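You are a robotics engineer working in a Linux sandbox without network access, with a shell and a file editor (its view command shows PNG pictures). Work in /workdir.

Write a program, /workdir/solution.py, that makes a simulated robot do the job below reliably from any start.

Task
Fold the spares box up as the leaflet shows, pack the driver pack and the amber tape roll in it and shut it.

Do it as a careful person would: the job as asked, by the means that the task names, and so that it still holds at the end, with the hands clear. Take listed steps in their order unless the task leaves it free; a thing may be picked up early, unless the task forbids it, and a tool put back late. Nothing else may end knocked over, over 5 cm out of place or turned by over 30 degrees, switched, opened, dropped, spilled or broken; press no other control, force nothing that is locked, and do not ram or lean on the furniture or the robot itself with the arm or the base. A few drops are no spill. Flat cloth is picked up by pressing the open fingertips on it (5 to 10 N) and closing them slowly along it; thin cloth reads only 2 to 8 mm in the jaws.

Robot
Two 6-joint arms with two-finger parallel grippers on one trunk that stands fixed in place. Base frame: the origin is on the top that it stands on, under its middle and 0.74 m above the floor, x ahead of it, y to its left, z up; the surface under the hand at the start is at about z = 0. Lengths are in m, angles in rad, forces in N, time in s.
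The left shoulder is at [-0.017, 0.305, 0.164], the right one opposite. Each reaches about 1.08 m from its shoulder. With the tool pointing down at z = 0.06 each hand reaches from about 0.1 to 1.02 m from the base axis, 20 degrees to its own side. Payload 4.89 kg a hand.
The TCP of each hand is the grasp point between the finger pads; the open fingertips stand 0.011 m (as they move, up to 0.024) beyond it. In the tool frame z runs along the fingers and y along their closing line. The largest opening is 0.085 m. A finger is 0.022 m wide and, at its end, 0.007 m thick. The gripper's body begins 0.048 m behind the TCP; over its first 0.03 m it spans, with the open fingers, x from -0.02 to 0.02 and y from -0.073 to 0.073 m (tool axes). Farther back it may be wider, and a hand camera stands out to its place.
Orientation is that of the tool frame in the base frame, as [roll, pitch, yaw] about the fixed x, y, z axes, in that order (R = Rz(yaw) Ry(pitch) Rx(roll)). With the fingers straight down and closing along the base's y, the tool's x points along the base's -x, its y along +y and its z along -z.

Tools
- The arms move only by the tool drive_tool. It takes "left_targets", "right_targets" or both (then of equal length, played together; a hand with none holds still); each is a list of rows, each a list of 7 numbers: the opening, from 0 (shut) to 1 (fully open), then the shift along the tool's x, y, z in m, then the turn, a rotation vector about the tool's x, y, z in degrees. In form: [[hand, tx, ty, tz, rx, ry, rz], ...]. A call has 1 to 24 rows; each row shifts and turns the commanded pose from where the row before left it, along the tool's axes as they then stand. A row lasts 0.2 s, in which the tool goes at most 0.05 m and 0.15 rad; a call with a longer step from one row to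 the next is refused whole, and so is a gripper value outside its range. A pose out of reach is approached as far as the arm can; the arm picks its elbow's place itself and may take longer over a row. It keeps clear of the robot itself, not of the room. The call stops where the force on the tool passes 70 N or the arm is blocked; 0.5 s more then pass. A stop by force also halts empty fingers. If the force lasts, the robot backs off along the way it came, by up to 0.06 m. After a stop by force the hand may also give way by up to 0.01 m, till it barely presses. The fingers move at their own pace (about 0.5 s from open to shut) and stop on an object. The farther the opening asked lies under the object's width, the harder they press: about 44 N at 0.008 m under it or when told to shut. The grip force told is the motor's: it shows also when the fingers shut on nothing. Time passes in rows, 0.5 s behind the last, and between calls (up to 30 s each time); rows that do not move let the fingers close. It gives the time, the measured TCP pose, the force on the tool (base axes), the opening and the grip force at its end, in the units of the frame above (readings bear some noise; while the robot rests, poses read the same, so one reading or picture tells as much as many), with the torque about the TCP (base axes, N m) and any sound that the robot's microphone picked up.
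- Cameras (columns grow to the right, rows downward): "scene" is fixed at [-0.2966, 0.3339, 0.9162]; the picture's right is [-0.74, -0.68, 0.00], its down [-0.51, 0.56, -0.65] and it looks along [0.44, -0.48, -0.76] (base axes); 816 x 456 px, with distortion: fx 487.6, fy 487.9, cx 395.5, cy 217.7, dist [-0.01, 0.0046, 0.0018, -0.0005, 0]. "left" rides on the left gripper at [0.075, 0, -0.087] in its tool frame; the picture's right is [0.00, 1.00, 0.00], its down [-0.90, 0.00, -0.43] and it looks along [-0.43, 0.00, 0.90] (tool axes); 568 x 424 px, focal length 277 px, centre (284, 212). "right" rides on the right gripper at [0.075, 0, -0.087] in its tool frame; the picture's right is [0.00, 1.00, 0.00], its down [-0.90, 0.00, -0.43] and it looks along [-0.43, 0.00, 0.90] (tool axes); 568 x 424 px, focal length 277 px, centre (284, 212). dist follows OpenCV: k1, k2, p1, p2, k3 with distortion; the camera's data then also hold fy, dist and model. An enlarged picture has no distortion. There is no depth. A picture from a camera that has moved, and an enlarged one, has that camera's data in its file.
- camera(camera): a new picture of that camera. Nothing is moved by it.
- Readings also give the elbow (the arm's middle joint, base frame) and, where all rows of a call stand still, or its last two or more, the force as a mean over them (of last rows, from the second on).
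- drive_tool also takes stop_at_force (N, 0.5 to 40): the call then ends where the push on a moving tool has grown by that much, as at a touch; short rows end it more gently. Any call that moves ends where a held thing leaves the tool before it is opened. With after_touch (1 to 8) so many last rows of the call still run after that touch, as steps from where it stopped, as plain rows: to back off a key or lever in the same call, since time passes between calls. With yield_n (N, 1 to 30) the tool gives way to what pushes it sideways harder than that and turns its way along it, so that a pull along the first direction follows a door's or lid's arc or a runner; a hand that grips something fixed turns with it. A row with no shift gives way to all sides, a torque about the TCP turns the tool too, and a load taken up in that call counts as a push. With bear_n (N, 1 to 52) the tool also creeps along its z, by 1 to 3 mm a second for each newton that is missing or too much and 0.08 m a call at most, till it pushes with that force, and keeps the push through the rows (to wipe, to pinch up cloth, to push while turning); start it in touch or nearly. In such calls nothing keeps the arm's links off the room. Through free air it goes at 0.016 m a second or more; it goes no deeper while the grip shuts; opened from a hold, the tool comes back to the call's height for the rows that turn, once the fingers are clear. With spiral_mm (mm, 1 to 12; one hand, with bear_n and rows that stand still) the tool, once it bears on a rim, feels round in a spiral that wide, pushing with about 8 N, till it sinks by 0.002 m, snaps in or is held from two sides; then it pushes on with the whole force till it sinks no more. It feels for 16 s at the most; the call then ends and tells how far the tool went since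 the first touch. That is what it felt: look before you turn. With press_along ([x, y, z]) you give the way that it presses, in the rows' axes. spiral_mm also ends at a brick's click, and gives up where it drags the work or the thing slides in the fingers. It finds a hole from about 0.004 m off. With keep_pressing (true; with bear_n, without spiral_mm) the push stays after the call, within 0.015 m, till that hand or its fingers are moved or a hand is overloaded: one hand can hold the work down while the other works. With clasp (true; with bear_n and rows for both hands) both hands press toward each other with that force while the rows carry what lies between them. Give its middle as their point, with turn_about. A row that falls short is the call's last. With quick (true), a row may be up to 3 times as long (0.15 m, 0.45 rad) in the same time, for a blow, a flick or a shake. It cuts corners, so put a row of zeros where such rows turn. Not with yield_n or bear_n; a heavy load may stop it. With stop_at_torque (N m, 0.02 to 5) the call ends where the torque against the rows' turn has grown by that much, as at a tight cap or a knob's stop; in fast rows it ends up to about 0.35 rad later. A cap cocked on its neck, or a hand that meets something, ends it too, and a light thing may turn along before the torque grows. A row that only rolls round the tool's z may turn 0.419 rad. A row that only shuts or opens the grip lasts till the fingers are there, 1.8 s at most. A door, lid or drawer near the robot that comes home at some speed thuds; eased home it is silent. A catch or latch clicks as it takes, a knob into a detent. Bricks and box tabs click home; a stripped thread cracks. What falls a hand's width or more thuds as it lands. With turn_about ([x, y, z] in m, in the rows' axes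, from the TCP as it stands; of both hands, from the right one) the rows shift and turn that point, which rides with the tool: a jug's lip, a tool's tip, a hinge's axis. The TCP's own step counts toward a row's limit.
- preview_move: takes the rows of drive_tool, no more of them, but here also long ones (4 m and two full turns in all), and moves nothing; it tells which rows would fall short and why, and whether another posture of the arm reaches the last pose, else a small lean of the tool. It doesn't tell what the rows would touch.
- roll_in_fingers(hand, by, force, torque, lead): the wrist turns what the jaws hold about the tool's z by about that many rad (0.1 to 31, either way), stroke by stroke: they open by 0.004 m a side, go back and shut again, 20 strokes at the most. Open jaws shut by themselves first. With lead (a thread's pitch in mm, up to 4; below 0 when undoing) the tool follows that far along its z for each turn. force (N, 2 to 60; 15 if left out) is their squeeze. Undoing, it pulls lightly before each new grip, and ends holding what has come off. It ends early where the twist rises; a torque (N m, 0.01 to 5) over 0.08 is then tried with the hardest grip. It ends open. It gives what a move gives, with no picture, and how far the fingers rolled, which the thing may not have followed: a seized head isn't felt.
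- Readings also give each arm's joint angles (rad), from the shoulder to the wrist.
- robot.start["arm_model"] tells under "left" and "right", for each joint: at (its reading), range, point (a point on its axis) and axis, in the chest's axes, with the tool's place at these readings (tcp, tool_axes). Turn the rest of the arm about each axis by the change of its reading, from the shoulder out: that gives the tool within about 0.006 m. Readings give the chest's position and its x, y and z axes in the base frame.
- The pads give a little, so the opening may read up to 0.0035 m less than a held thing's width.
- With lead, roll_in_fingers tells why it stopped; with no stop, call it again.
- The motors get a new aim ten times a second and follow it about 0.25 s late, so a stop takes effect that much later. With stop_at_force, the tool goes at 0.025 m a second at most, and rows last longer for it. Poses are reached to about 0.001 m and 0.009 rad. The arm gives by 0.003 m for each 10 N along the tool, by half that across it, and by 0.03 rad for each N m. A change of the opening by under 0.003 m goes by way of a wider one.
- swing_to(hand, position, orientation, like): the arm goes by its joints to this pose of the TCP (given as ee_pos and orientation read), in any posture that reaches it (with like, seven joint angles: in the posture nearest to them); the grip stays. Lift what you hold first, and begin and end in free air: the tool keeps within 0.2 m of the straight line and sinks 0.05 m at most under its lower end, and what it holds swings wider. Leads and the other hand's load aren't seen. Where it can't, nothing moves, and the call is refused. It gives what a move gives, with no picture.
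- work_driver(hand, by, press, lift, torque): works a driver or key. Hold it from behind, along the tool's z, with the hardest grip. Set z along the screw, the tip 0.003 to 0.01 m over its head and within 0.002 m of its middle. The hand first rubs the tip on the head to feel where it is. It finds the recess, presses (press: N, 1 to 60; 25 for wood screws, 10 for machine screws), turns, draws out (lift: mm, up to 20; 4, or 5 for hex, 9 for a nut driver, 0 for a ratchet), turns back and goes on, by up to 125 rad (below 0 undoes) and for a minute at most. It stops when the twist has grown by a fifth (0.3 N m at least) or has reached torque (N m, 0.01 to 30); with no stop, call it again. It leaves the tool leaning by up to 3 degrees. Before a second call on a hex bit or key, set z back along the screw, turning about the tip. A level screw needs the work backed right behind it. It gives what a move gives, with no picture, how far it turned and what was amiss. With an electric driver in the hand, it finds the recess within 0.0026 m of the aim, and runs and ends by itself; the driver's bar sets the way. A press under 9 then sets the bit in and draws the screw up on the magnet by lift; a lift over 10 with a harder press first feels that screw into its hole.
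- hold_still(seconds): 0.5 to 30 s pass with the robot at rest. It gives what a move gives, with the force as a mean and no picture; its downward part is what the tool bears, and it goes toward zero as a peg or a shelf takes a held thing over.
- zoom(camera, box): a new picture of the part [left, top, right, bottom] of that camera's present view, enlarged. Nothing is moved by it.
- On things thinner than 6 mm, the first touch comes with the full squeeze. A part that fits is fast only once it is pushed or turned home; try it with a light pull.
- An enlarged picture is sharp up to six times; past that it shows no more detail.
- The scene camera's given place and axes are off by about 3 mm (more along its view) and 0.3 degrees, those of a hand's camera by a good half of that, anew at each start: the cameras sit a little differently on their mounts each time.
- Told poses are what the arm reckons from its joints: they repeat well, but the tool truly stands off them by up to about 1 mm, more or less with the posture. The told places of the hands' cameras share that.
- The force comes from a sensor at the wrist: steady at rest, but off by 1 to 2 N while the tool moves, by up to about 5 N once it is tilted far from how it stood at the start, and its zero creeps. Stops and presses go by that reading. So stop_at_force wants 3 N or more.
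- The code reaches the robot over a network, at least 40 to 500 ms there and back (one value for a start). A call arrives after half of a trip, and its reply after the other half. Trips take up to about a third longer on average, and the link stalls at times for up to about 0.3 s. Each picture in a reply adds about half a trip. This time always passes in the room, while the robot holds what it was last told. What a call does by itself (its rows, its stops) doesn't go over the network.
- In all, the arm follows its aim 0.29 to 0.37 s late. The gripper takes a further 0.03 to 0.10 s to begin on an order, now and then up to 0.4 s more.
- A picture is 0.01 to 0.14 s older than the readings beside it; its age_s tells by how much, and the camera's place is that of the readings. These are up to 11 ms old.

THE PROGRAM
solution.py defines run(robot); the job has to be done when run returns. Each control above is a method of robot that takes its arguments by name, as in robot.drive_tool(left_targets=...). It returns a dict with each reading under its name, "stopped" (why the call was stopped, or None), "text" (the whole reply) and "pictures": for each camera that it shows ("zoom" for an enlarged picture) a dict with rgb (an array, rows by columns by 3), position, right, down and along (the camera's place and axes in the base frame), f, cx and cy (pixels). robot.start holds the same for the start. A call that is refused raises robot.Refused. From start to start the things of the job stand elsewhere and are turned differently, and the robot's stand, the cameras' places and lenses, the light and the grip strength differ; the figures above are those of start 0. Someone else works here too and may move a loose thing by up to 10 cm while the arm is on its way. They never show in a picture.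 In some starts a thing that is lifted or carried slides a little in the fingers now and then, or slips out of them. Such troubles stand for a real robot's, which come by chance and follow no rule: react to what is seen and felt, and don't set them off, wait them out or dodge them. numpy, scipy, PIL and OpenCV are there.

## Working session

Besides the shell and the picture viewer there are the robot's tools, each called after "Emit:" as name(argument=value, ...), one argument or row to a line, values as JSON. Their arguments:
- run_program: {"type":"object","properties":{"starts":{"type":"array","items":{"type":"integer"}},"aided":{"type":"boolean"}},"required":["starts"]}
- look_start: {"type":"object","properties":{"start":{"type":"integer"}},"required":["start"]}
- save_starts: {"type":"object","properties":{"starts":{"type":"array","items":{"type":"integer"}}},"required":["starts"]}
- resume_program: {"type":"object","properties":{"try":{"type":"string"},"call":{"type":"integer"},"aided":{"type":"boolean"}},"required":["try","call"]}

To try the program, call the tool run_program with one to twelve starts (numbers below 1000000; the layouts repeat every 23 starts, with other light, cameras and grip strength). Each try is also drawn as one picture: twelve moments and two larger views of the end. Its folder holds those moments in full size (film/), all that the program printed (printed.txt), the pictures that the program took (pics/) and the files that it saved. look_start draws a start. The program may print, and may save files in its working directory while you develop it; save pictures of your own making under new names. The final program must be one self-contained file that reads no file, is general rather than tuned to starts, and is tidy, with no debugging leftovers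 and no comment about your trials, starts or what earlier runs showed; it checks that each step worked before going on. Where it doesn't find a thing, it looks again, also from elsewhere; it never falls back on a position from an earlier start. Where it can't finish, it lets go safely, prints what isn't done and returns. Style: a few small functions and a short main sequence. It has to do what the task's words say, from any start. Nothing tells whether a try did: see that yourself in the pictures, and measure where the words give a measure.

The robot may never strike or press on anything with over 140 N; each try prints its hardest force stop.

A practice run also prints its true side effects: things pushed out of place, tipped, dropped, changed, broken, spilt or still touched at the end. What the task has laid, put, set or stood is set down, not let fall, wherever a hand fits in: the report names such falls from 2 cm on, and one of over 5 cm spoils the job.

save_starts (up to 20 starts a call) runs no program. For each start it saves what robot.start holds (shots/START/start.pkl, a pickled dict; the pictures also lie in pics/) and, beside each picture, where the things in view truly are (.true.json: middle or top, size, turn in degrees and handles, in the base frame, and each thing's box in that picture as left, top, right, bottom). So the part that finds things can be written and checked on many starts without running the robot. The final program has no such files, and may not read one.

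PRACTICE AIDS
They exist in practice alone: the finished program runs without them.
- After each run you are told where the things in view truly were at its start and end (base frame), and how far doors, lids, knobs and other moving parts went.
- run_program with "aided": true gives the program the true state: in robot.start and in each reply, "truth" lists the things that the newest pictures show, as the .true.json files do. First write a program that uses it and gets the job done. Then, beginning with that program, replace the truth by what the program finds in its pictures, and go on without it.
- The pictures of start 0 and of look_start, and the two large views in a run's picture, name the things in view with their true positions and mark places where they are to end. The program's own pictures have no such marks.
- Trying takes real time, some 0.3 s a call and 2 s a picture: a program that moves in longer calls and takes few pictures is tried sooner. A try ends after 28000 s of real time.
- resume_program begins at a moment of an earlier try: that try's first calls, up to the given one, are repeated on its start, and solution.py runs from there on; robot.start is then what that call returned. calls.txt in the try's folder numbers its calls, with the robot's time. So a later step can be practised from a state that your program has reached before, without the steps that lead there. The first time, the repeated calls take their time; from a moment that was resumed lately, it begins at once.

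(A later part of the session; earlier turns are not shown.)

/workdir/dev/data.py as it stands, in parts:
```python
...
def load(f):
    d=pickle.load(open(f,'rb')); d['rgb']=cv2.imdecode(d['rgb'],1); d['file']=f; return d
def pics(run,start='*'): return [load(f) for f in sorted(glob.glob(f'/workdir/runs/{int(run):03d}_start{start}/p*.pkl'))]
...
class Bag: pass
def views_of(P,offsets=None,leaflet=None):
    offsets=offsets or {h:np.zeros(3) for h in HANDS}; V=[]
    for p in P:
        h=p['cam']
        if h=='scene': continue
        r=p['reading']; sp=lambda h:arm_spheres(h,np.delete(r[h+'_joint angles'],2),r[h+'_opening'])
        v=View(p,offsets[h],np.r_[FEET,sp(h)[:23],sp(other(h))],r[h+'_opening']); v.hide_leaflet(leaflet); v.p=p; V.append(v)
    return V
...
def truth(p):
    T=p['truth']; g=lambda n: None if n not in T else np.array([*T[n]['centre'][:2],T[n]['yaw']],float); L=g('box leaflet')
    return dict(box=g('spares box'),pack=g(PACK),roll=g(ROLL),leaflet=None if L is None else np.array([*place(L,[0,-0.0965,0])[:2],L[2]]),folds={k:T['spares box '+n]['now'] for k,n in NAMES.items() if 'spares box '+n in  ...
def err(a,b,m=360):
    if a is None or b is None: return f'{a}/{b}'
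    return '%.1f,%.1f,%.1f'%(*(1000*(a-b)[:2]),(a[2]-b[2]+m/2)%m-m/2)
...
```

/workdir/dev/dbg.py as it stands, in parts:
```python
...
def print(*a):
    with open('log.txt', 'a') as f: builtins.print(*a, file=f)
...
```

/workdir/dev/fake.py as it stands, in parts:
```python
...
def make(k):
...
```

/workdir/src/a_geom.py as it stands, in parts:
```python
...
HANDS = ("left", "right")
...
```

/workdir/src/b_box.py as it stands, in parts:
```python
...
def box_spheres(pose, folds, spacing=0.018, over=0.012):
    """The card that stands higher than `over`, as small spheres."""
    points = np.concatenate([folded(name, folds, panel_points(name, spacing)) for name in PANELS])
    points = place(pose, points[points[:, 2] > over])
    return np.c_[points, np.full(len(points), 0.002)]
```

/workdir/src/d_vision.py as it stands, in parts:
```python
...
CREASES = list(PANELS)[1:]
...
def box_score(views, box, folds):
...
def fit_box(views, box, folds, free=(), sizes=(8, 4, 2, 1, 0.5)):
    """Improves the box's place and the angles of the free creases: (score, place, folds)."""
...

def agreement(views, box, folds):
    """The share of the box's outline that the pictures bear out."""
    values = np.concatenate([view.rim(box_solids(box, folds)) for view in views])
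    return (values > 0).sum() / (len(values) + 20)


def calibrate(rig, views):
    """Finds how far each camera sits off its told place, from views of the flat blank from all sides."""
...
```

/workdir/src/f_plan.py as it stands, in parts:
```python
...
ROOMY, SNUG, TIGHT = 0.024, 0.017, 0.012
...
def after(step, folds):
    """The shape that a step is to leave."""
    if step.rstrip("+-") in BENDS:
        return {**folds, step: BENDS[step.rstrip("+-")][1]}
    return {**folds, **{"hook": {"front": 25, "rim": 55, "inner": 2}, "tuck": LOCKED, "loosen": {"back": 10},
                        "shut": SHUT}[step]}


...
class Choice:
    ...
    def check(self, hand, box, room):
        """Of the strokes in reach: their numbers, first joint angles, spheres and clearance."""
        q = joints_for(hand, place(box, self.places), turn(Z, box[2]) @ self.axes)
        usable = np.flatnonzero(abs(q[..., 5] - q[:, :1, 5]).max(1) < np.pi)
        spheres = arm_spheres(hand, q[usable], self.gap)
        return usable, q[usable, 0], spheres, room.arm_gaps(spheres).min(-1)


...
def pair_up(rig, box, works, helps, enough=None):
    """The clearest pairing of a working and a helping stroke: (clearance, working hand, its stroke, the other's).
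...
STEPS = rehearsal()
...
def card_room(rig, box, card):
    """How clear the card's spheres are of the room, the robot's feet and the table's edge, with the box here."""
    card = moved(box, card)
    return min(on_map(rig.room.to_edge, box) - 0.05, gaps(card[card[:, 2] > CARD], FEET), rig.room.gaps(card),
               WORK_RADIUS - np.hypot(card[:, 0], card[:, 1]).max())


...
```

View /workdir/start0/pics/000_scene.png

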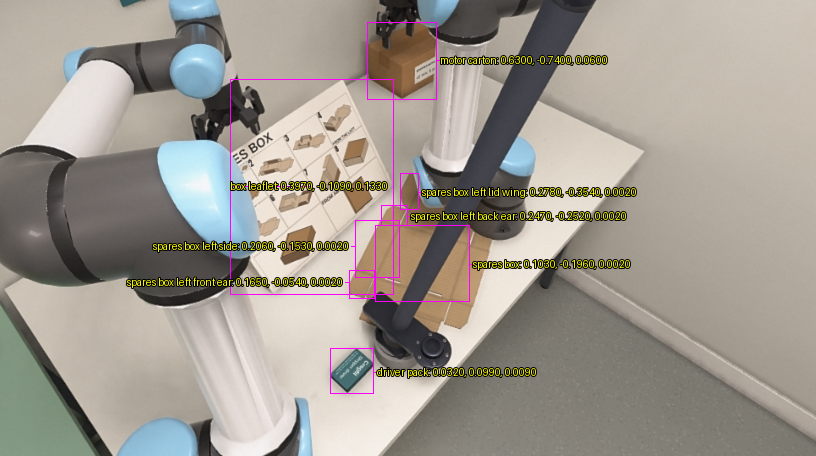

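View /workdir/tmp/layouts.png

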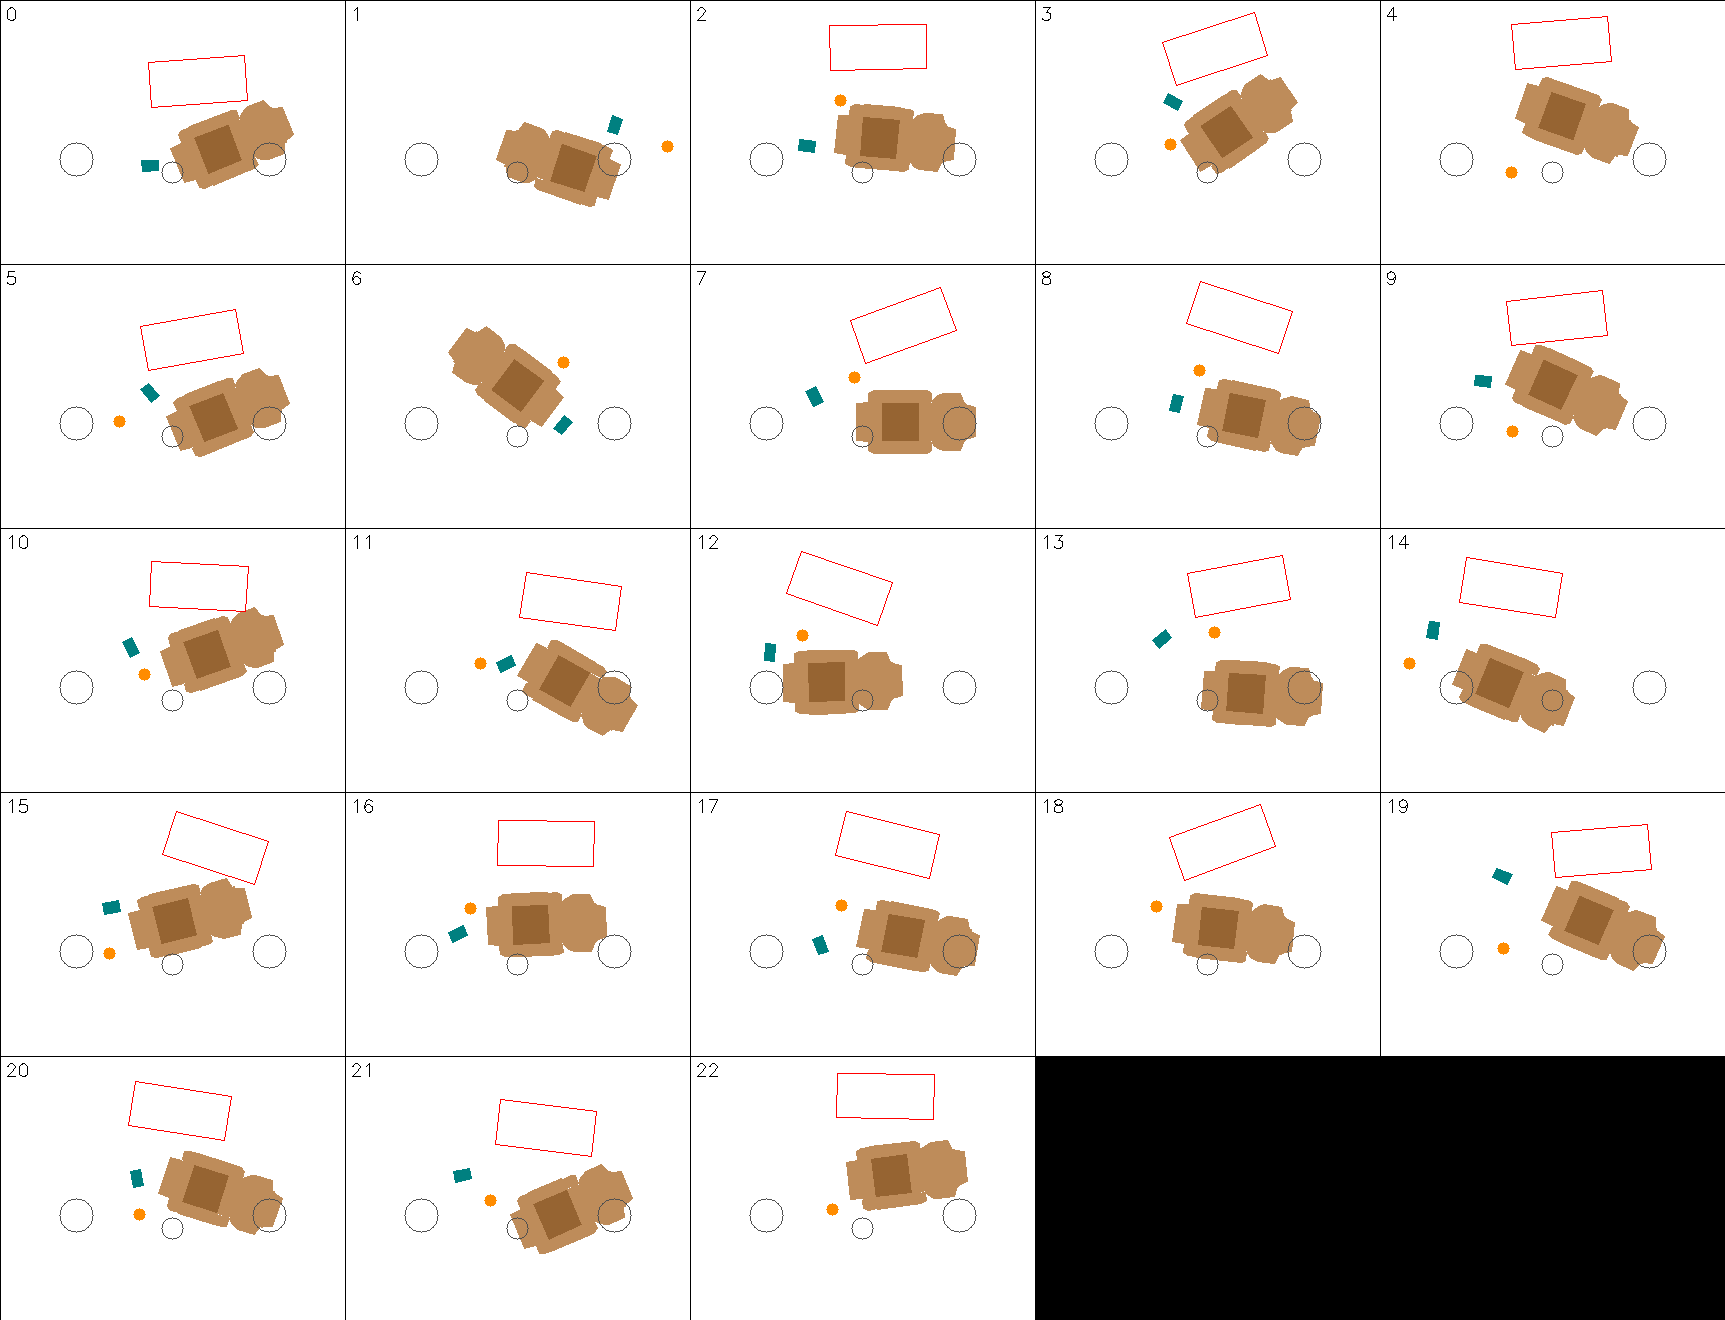

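```bash
cd /workdir/dev; cat > v2.py <<'E'
from data import *
for r in (45,47,49,50,51,55,61,62,67):
    P=pics(r,4)
    print(r,[(p['tag'],p['cam'][0]) for p in P][::2])
E
python3 v2.py; cat ../tmp/fake.log
```

```text
45 [('', 'l'), ('hover side-', 'l'), ('side-', 'l'), ('hover side+', 'l'), ('side+', 'l'), ('hover front ear-', 'l'), ('front ear-', 'l'), ('hover front ear+', 'l'), ('front ear+', 'l'), ('hover back ear-', 'l'), ('back ear-', 'l'), ('hover back ear+', 'l'), ('back ear+', 'l'), ('hover hook', 'l'), ('hook', 'l')]
47 [('', 'l'), ('hover side-', 'l'), ('side-', 'l'), ('hover side+', 'l'), ('side+', 'l'), ('hover front ear-', 'l'), ('front ear-', 'l'), ('hover front ear+', 'l'), ('front ear+', 'l'), ('hover back ear-', 'l'), ('back ear-', 'l'), ('hover back ear+', 'l'), ('back ear+', 'l'), ('hover hook', 'l'), ('hook', 'l')]
49 [('hover front ear-', 'l'), ('front ear-', 'l'), ('hover front ear+', 'l'), ('front ear+', 'l'), ('hover back ear-', 'l'), ('back ear-', 'l'), ('hover back ear+', 'l'), ('back ear+', 'l'), ('hover hook', 'l'), ('hook', 'l'), ('hover tuck', 'l'), ('tuck', 'l')]
50 [('hover hook', 'l'), ('hook', 'l'), ('hover tuck', 'l'), ('tuck', 'l')]
51 [('hover hook', 'l'), ('hook', 'l'), ('hover tuck', 'l'), ('tuck', 'l')]
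55 [('slide', 'l'), ('hover wing-', 'l'), ('wing-', 'l'), ('hover wing+', 'l'), ('wing+', 'l'), ('hover flap', 'l')]
61 [('hover flap', 'l'), ('flap', 'l'), ('hover loosen', 'l'), ('loosen', 'l'), ('hover shut', 'l'), ('shut', 'l'), ('home', 'l')]
62 [('hover shut', 'l'), ('shut', 'l'), ('home', 'l')]
67 [('hover shut', 'l'), ('shut', 'l')]
0: [   0.1   -0.2 -158. ] FAIL None Failed('there is no room to fold the box') ['slide_box'] cpu 0 t 10
```

```bash
cd /workdir; python3 - <<'E'
s=open('src/d_vision.py').read()
s=s.replace('''def agreement(views, box, folds):''','''def measure_box(views, box, shapes):
    """The box's place and folds, given about where it is and the shapes between which it may be."""
    unsure = [name for name in CREASES if np.ptp([shape.get(name, 0) for shape in shapes]) > 1]
    bent = [name for name in CREASES if name in unsure or shapes[0].get(name, 0) > 3]
    fits = []
    for folds in shapes:
        _, at, _ = fit_box(views, box, folds, sizes=(16, 8, 4, 2, 1))
        for name in unsure:
            folds = max(({**folds, name: a} for a in (folds.get(name, 0), *range(0, 140, 8))),
                        key=lambda trial: box_score(views, at, trial) - 1.5 * abs(trial[name] - folds.get(name, 0)))
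        fits.append(fit_box(views, at, folds, bent, (4, 2, 1, 0.5)))
    return max(fits, key=lambda fit: fit[0])[1:]


def agreement(views, box, folds):''')
open('src/d_vision.py','w').write(s)
E
cd dev; cat > v2.py <<'E'
from data import *
import time
rng=np.random.default_rng(0)
def calib(k):
    P=pics(44,k); T=truth(P[-1]); rig=Bag(); rig.offsets={h:np.zeros(3) for h in HANDS}
    V=views_of(P,rig.offsets,T['leaflet']); rig.box=T['box']; calibrate(rig,V); return rig.offsets,T['leaflet']
off,L=calib(4); print(off)
for r in [int(a) for a in sys.argv[1:]] or (45,47,49,50,51,55,61,62,67):
    P=pics(r,4)
    for i in range(2,len(P),2):
        step=P[i]['tag']
        if step.startswith('hover') or step in('home','slide'): continue
        B=truth(P[i-1]); T=truth(P[i+1]); V=views_of(P[i:i+2],off,L); t=time.time()
        before={k:v+rng.normal() for k,v in B['folds'].items() if v>2}
        box,f=measure_box(V,B['box'],[after(step,before),before])
        print(r,step,err(box,T['box']),'agree %.2f'%agreement(V,box,f),'t %.1f'%(time.time()-t),' '.join(f"{k}={v:.0f}/{f.get(k,0):.0f}" for k,v in T['folds'].items() if abs(v-f.get(k,0))>3 or abs(v-B['folds'].get(k,0))>5 or k==step),flush=True)
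E
OMP_NUM_THREADS=1 python3 v2.py; cat ../tmp/fake.log
```

```text
{'left': array([ 0.   , -0.001, -0.003]), 'right': array([-0.002,  0.001, -0.001])}
45 side- 1.0,-1.5,0.4 agree 0.95 t 0.4 side-=92/94 front ear-=-32/0 back ear-=-32/0
45 side+ 0.5,-2.5,0.4 agree 0.92 t 0.5 side+=0/95 front ear-=-32/0 front ear+=-32/0 back ear-=-32/0 back ear+=-32/0
45 front ear- 1.0,-1.8,-0.4 agree 0.92 t 0.7 front ear-=-12/-4 front ear+=-32/0 back ear-=-32/0 back ear+=-32/0
45 front ear+ 0.5,-1.0,0.4 agree 0.92 t 0.9 front ear-=-12/0 front ear+=-11/-4 back ear-=-32/0 back ear+=-32/0
45 back ear- 0.9,-1.6,0.2 agree 0.97 t 0.8 side+=92/89 front ear-=-17/0 front ear+=-11/0 back ear-=-10/-9 back ear+=-32/0
45 back ear+ 0.8,-1.7,0.0 agree 0.94 t 1.2 side+=73/73 front ear-=-17/0 front ear+=-11/0 back ear-=-10/0 back ear+=-16/-13
45 hook 0.8,-1.7,-0.2 agree 0.90 t 2.3 front ear-=-16/0 front ear+=-11/0 back ear-=-11/0 back ear+=-16/0 inner=-2/2
47 side- 1.0,-1.5,0.4 agree 1.00 t 1.0 side-=84/87
47 side+ 1.0,-1.5,-0.4 agree 1.00 t 1.3 side+=0/83
47 front ear- -0.5,-1.0,0.2 agree 0.99 t 1.8 side-=78/78 front ear-=91/87
47 front ear+ 0.4,-1.6,0.0 agree 0.99 t 0.7 side+=76/79 front ear+=91/106
47 back ear- -0.5,-1.5,0.4 agree 0.99 t 0.8 back ear-=90/79
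47 back ear+ 0.5,-1.5,0.2 agree 1.00 t 1.0 back ear+=91/90
47 hook -2.0,-1.9,0.6 agree 0.99 t 4.1 side-=68/67 side+=68/71 front ear-=99/101 front ear+=99/92 back ear-=90/94 back ear+=90/94 front=61/60 rim=68/57 inner=2/16
49 front ear- 0.5,-2.0,0.2 agree 1.00 t 0.9 side+=83/87 front ear-=83/78
49 front ear+ 0.5,-1.0,0.2 agree 0.99 t 1.0 front ear-=83/78 front ear+=83/104
49 back ear- -0.3,-1.2,0.4 agree 1.00 t 1.1 front ear-=83/80 back ear-=87/81
49 back ear+ 0.0,-2.5,0.4 agree 1.00 t 1.5 side+=84/87 front ear-=83/77 back ear-=87/80 back ear+=89/89
49 hook 0.0,-2.0,0.2 agree 1.00 t 2.6 front ear-=83/77 front=25/21 rim=5/59 inner=58/2
49 tuck 31.8,29.9,-3.4 agree 0.67 t 5.5 side-=89/36 side+=89/9 front ear-=85/24 front ear+=85/16 back ear-=86/44 back ear+=88/27 front=33/43 inner=123/54 back=8/0
50 hook 0.0,-1.5,0.4 agree 1.00 t 1.9 front ear-=82/86 rim=7/4
50 tuck 1.0,-1.5,0.2 agree 1.00 t 4.1 
51 hook 0.2,-2.2,0.2 agree 1.00 t 3.5 front ear-=83/77 front ear+=83/78 front=31/24 rim=48/55
51 tuck -0.8,-2.2,0.4 agree 1.00 t 3.2 side-=90/91 side+=90/92 front ear-=90/104 front ear+=90/90 front=90/88 rim=94/90 inner=85/89
55 wing- -1.4,-2.0,0.4 agree 0.98 t 2.2 side+=90/94 front ear-=90/100 wing-=92/94
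55 wing+ 0.8,-2.5,-0.2 agree 0.97 t 2.7 wing+=92/94
61 flap 0.0,-2.0,0.0 agree 0.98 t 3.4 side+=90/93 front ear-=90/106 flap=71/71
61 loosen 1.2,-2.0,0.0 agree 0.99 t 3.8 front ear-=90/99 back ear-=86/76 back ear+=89/85 back=9/6
61 shut -1.0,-3.0,0.0 agree 0.99 t 3.9 side+=90/94 front ear+=90/0
62 shut 0.0,-1.0,0.6 agree 0.87 t 4.6 front ear+=90/0 back ear-=87/81 back ear+=89/85 back=51/45 lid=46/57 flap=71/24
67 shut 1.5,-2.0,-0.2 agree 0.93 t 4.4 back ear-=89/85 back ear+=89/86 back=88/89 lid=92/92 flap=88/88
0: [   0.1   -0.2 -158. ] FAIL None Failed('there is no room to fold the box') ['slide_box'] cpu 0 t 10
2: [  0.15  -0.07 175.  ]. [  0.25   0.06 164.83]......... [  0.29   0.07 178.74]... cpu 22 t 660
1: [  0.02  -0.24 -18.  ] [  0.14  -0.2  -17.7 ]... [ 0.17 -0.17 10.36].. [ 0.17 -0.17 86.09]... [  0.2    0.02 163.82].. [  0.17   0.14 184.4 ].. [  0.12  -0.15 252.91]. cpu 26 t 836
4: [  0.25  -0.04 160.  ]........ [  0.28   0.14 171.39]..... cpu 19 t 634
5: [   0.09   -0.18 -158.  ] FAIL None Failed('there is no room to fold the box') ['slide_box'] cpu 1 t 11
3: [   0.18   -0.08 -146.  ] [   0.19   -0.12 -146.24]. [   0.26   -0.08 -186.81]........ [   0.3     0.03 -161.68].... cpu 31 t 647
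6: [  0.22   0.   -37.  ]. [ 0.27 -0.03 12.26]......... [ 0.28 -0.09  0.95]... cpu 26 t 648
7: [   0.07   -0.16 -180.  ] [   0.16   -0.17 -180.24]. [   0.19   -0.15 -180.73]... [   0.25    0.09 -241.5 ].... [   0.28    0.14 -215.02].. [   0.32    0.21 -214.47]... cpu 40 t 723
8: [  0.09  -0.16 168.  ] [  0.25   0.06 168.3 ]....... [  0.35   0.22 146.81]...... cpu 24 t 657
```

```bash
cd /workdir/dev; cat ../tmp/fake.log | tail -n +10; python3 - <<'E'
import glob,json
for k in range(23):
    T={}
    for f in glob.glob(f'/workdir/shots/{k}/pics/*.true.json'):
        for t in json.load(open(f))['things']: T[t['name']]=t
    print(k,[(n,t.get('centre'),t.get('size')) for n,t in T.items() if not n.startswith(('spares','driver','amber','box leaf'))])
E
```

```text
9: [  0.23   0.   156.  ] [  0.22  -0.15 155.76].... [  0.27   0.12 164.58]..... [  0.27   0.11 174.95].... cpu 22 t 670
10: [   0.2    -0.15 -161.  ]. [   0.25   -0.08 -180.9 ]...... [   0.25    0.   -202.49]... [   0.3     0.08 -185.3 ]... cpu 21 t 674
11: [  0.09  -0.2  150.  ] [  0.2    0.18 150.44]. [  0.25   0.07 138.82]....... [  0.37   0.2  135.69]..... cpu 23 t 702
12: [   0.08    0.16 -179.  ] [   0.19    0.16 -179.24]..... [   0.22    0.04 -198.76].... [   0.23    0.09 -179.74]. [   0.27    0.18 -190.28]... cpu 22 t 735
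0 [('motor carton', [0.63, -0.74, 0.06], [0.22, 0.16, 0.12])]
1 []
2 []
3 []
4 []
5 [('motor carton', [0.63, -0.74, 0.06], [0.22, 0.16, 0.12])]
6 []
7 [('motor carton', [0.63, -0.74, 0.06], [0.22, 0.16, 0.12])]
8 [('motor carton', [0.63, -0.74, 0.06], [0.22, 0.16, 0.12])]
9 [('clogged hot end', [0.38, 1.12, 0.06], [0.028, 0.028, 0.079])]
10 [('motor carton', [0.68, -0.69, 0.06], [0.22, 0.16, 0.12])]
11 []
12 []
13 [('motor carton', [0.63, -0.74, 0.06], [0.22, 0.16, 0.12])]
14 []
15 []
16 [('motor unit', [0.26, 1.08, 0.025], [0.128, 0.054, 0.05])]
17 [('motor carton', [0.63, -0.74, 0.06], [0.22, 0.16, 0.12])]
18 [('clogged hot end', [0.38, 1.07, 0.06], [0.028, 0.028, 0.079]), ('new hot end', [0.38, 1.11, 0.06], [0.028, 0.028, 0.079])]
19 []
20 [('motor carton', [0.68, -0.69, 0.06], [0.22, 0.16, 0.12])]
21 [('motor carton', [0.63, -0.74, 0.06], [0.22, 0.16, 0.12])]
22 []
```

```bash
cd /workdir/dev; sleep 120; cat ../tmp/fake.log | tail -n +14; cat > p1.py <<'E'
from fake import *
import fake
k=int(sys.argv[1]); rig,l=make(k); print(rig.box,rig.room.leaflet)
card=box_spheres((0,0,0),{},0.04,0)
for yaw in [float(a) for a in sys.argv[2:]]:
  print('yaw',yaw, ' y=',' '.join('%8.2f'%y for y in np.arange(0.2,-0.31,-0.05)))
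  for x in np.arange(0.2,0.03,-0.03):
    row=''
    for y in np.arange(0.2,-0.31,-0.05):
        b=np.array([x,y,yaw])
        if card_room(rig,b,card)<0: row+='        .'; continue
        c=''
        for s in ('side-','side+'):
            w,h,sw=STEPS[s]
            if card_room(rig,b,sw)<0.006: c+='   c'; continue
            wc=max(w.check(hh,b,rig.room)[3].max(initial=-1) for hh in HANDS)
            p=pair_up(rig,b,w,h)
            c+=('%3d'%(p[0]*1000)+p[1][0]) if p[1] else ('   w' if wc<TIGHT else '   h')
        row+='|'+c
    print('%.2f'%x,'       ',row)
E
python3 p1.py 0 -158 -176; python3 p1.py 5 -158 -172
```

```text
13: [  0.03  -0.17 176.  ] [  0.22   0.15 176.44]..... [  0.33   0.19 138.38]....... [  0.33   0.18 143.23]. cpu 17 t 734
14: [  0.08   0.23 158.  ] [  0.26  -0.18 157.76]..... [  0.24   0.03 164.88].... [  0.28   0.26 170.  ].... cpu 20 t 677
15: [   0.19   -0.01 -166.  ]. [   0.4     0.17 -222.83]............ cpu 15 t 653
16: [   0.17   -0.06 -178.  ]. [   0.26    0.03 -204.21]......... [   0.28    0.04 -178.24]... cpu 19 t 634
17: [  0.13  -0.17 169.  ]. [  0.25   0.02 160.73]......... [  0.28   0.09 179.42]... cpu 22 t 671
18: [  0.16  -0.04 173.  ]. [  0.25  -0.07 188.97].... [  0.3    0.19 150.09]..... [  0.31   0.22 148.79]... cpu 28 t 708
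19: [  0.19  -0.16 157.  ].... [  0.26   0.08 153.93]..... [  0.37   0.13 136.02].... cpu 17 t 658
20: [  0.17  -0.14 162.  ]... [  0.3    0.08 160.12]....... [  0.29   0.12 172.5 ]... cpu 16 t 660
21: [   0.06   -0.17 -157.  ] [   0.11    0.18 -157.16]. [   0.2     0.1  -184.12]... [   0.2    -0.07 -197.17].... [   0.21    0.01 -200.91].. [   0.24    0.15 -188.81]... cpu 24 t 782
22: [   0.23   -0.12 -173.  ]..... [   0.36    0.2  -210.14]........ cpu 12 t 649
[   0.1   -0.2 -158. ] [  0.3   -0.12 -86.  ]
yaw -158.0  y=     0.20     0.15     0.10     0.05     0.00    -0.05    -0.10    -0.15    -0.20    -0.25    -0.30
0.20                 .        .        .        .        .        .        .        .        .        .        .
0.17                 .        .        .        .        .        .        .        .        .        .        .
0.14                 .        .        .        .        .        .        .        .        .        .        .
0.11                 .        .        .        .        .        .        .|   h   h|   c   c|   c   c|   c   c
0.08                 .        .        .|   c   c|   c   c|   c   c|   c   c| 17l 21r|   c   c|   c   c|   c   c
0.05         |   c   c|   c   c|   c   c|   c   c|   c   c|   c   c|   c   c| 21l 24r|   c   c|   c   c|   c   c
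yaw -176.0  y=     0.20     0.15     0.10     0.05     0.00    -0.05    -0.10    -0.15    -0.20    -0.25    -0.30
0.20                 .        .        .        .        .        .        .        .        .        .        .
0.17                 .        .        .        .        .        .        .        .        .|   c   c        .
0.14         | 21l   h|   c   c|   c   c|   c   c|   c   c|   c   c|   c   c|   c   c|   c   c|   c   c        .
0.11         |   h 23l|   c   c|   c   c|   c   c|   c   c|   c   c|   c   c|   c   c|   c   c|   c   c|   c   c
0.08         | 23r 24l|   c   c|   c   c|   c   c|   c   c|   c   c|   c   c|   c   c|   h   h|   c   c|   c   c
0.05         |   h 24l|   c   c|   c   c|   c   c|   c   c|   c   c|   c   c|   c   c| 22l 24r|   h   h|   c   h
[   0.09   -0.18 -158.  ] [  0.32  -0.1  -80.  ]
yaw -158.0  y=     0.20     0.15     0.10     0.05     0.00    -0.05    -0.10    -0.15    -0.20    -0.25    -0.30
0.20                 .        .        .        .        .        .        .        .        .        .        .
0.17                 .        .        .        .        .        .        .        .|   w   c|   c   c        .
0.14                 .        .        .        .        .        .|   c   c|   h   h|   c   c|   c   c        .
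0.11                 .        .        .|   c   c|   c   c|   c   c|   c   c| 17l   h|   c   c|   c   c|   c   c
0.08         |   c   c|   c   c|   c   c|   c   c|   c   c|   c   c|   c   c| 17l 21r|   c   c|   c   c|   c   c
0.05         |   c   c|   c   c|   c   c|   c   c|   c   c|   c   c|   c   c| 21l 24r|   c   c|   c   c|   c   c
yaw -172.0  y=     0.20     0.15     0.10     0.05     0.00    -0.05    -0.10    -0.15    -0.20    -0.25    -0.30
0.20                 .        .        .        .        .        .        .        .        .|   c   c        .
0.17                 .        .        .        .        .|   w   c|   w   c|   w   c|   c   c|   c   c        .
0.14                 .| 24l   c|   c   c|   c   c|   c   c|   c   c|   c   c|   c   c|   c   c|   c   c        .
0.11         | 14l   c|   c   c|   c   c|   c   c|   c   c|   c   c|   c   c|   c   c|   c   c|   c   c|   c   c
0.08         | 13r   c|   c   c|   c   c|   c   c|   c   c|   c   c|   c   c|   c   c|   h   c|   c   c|   c   c
0.05         |   c   c|   c   c|   c   c|   c   c|   c   c|   c   c|   c   c|   c   c|   h   h|   c   c|   c   c
```

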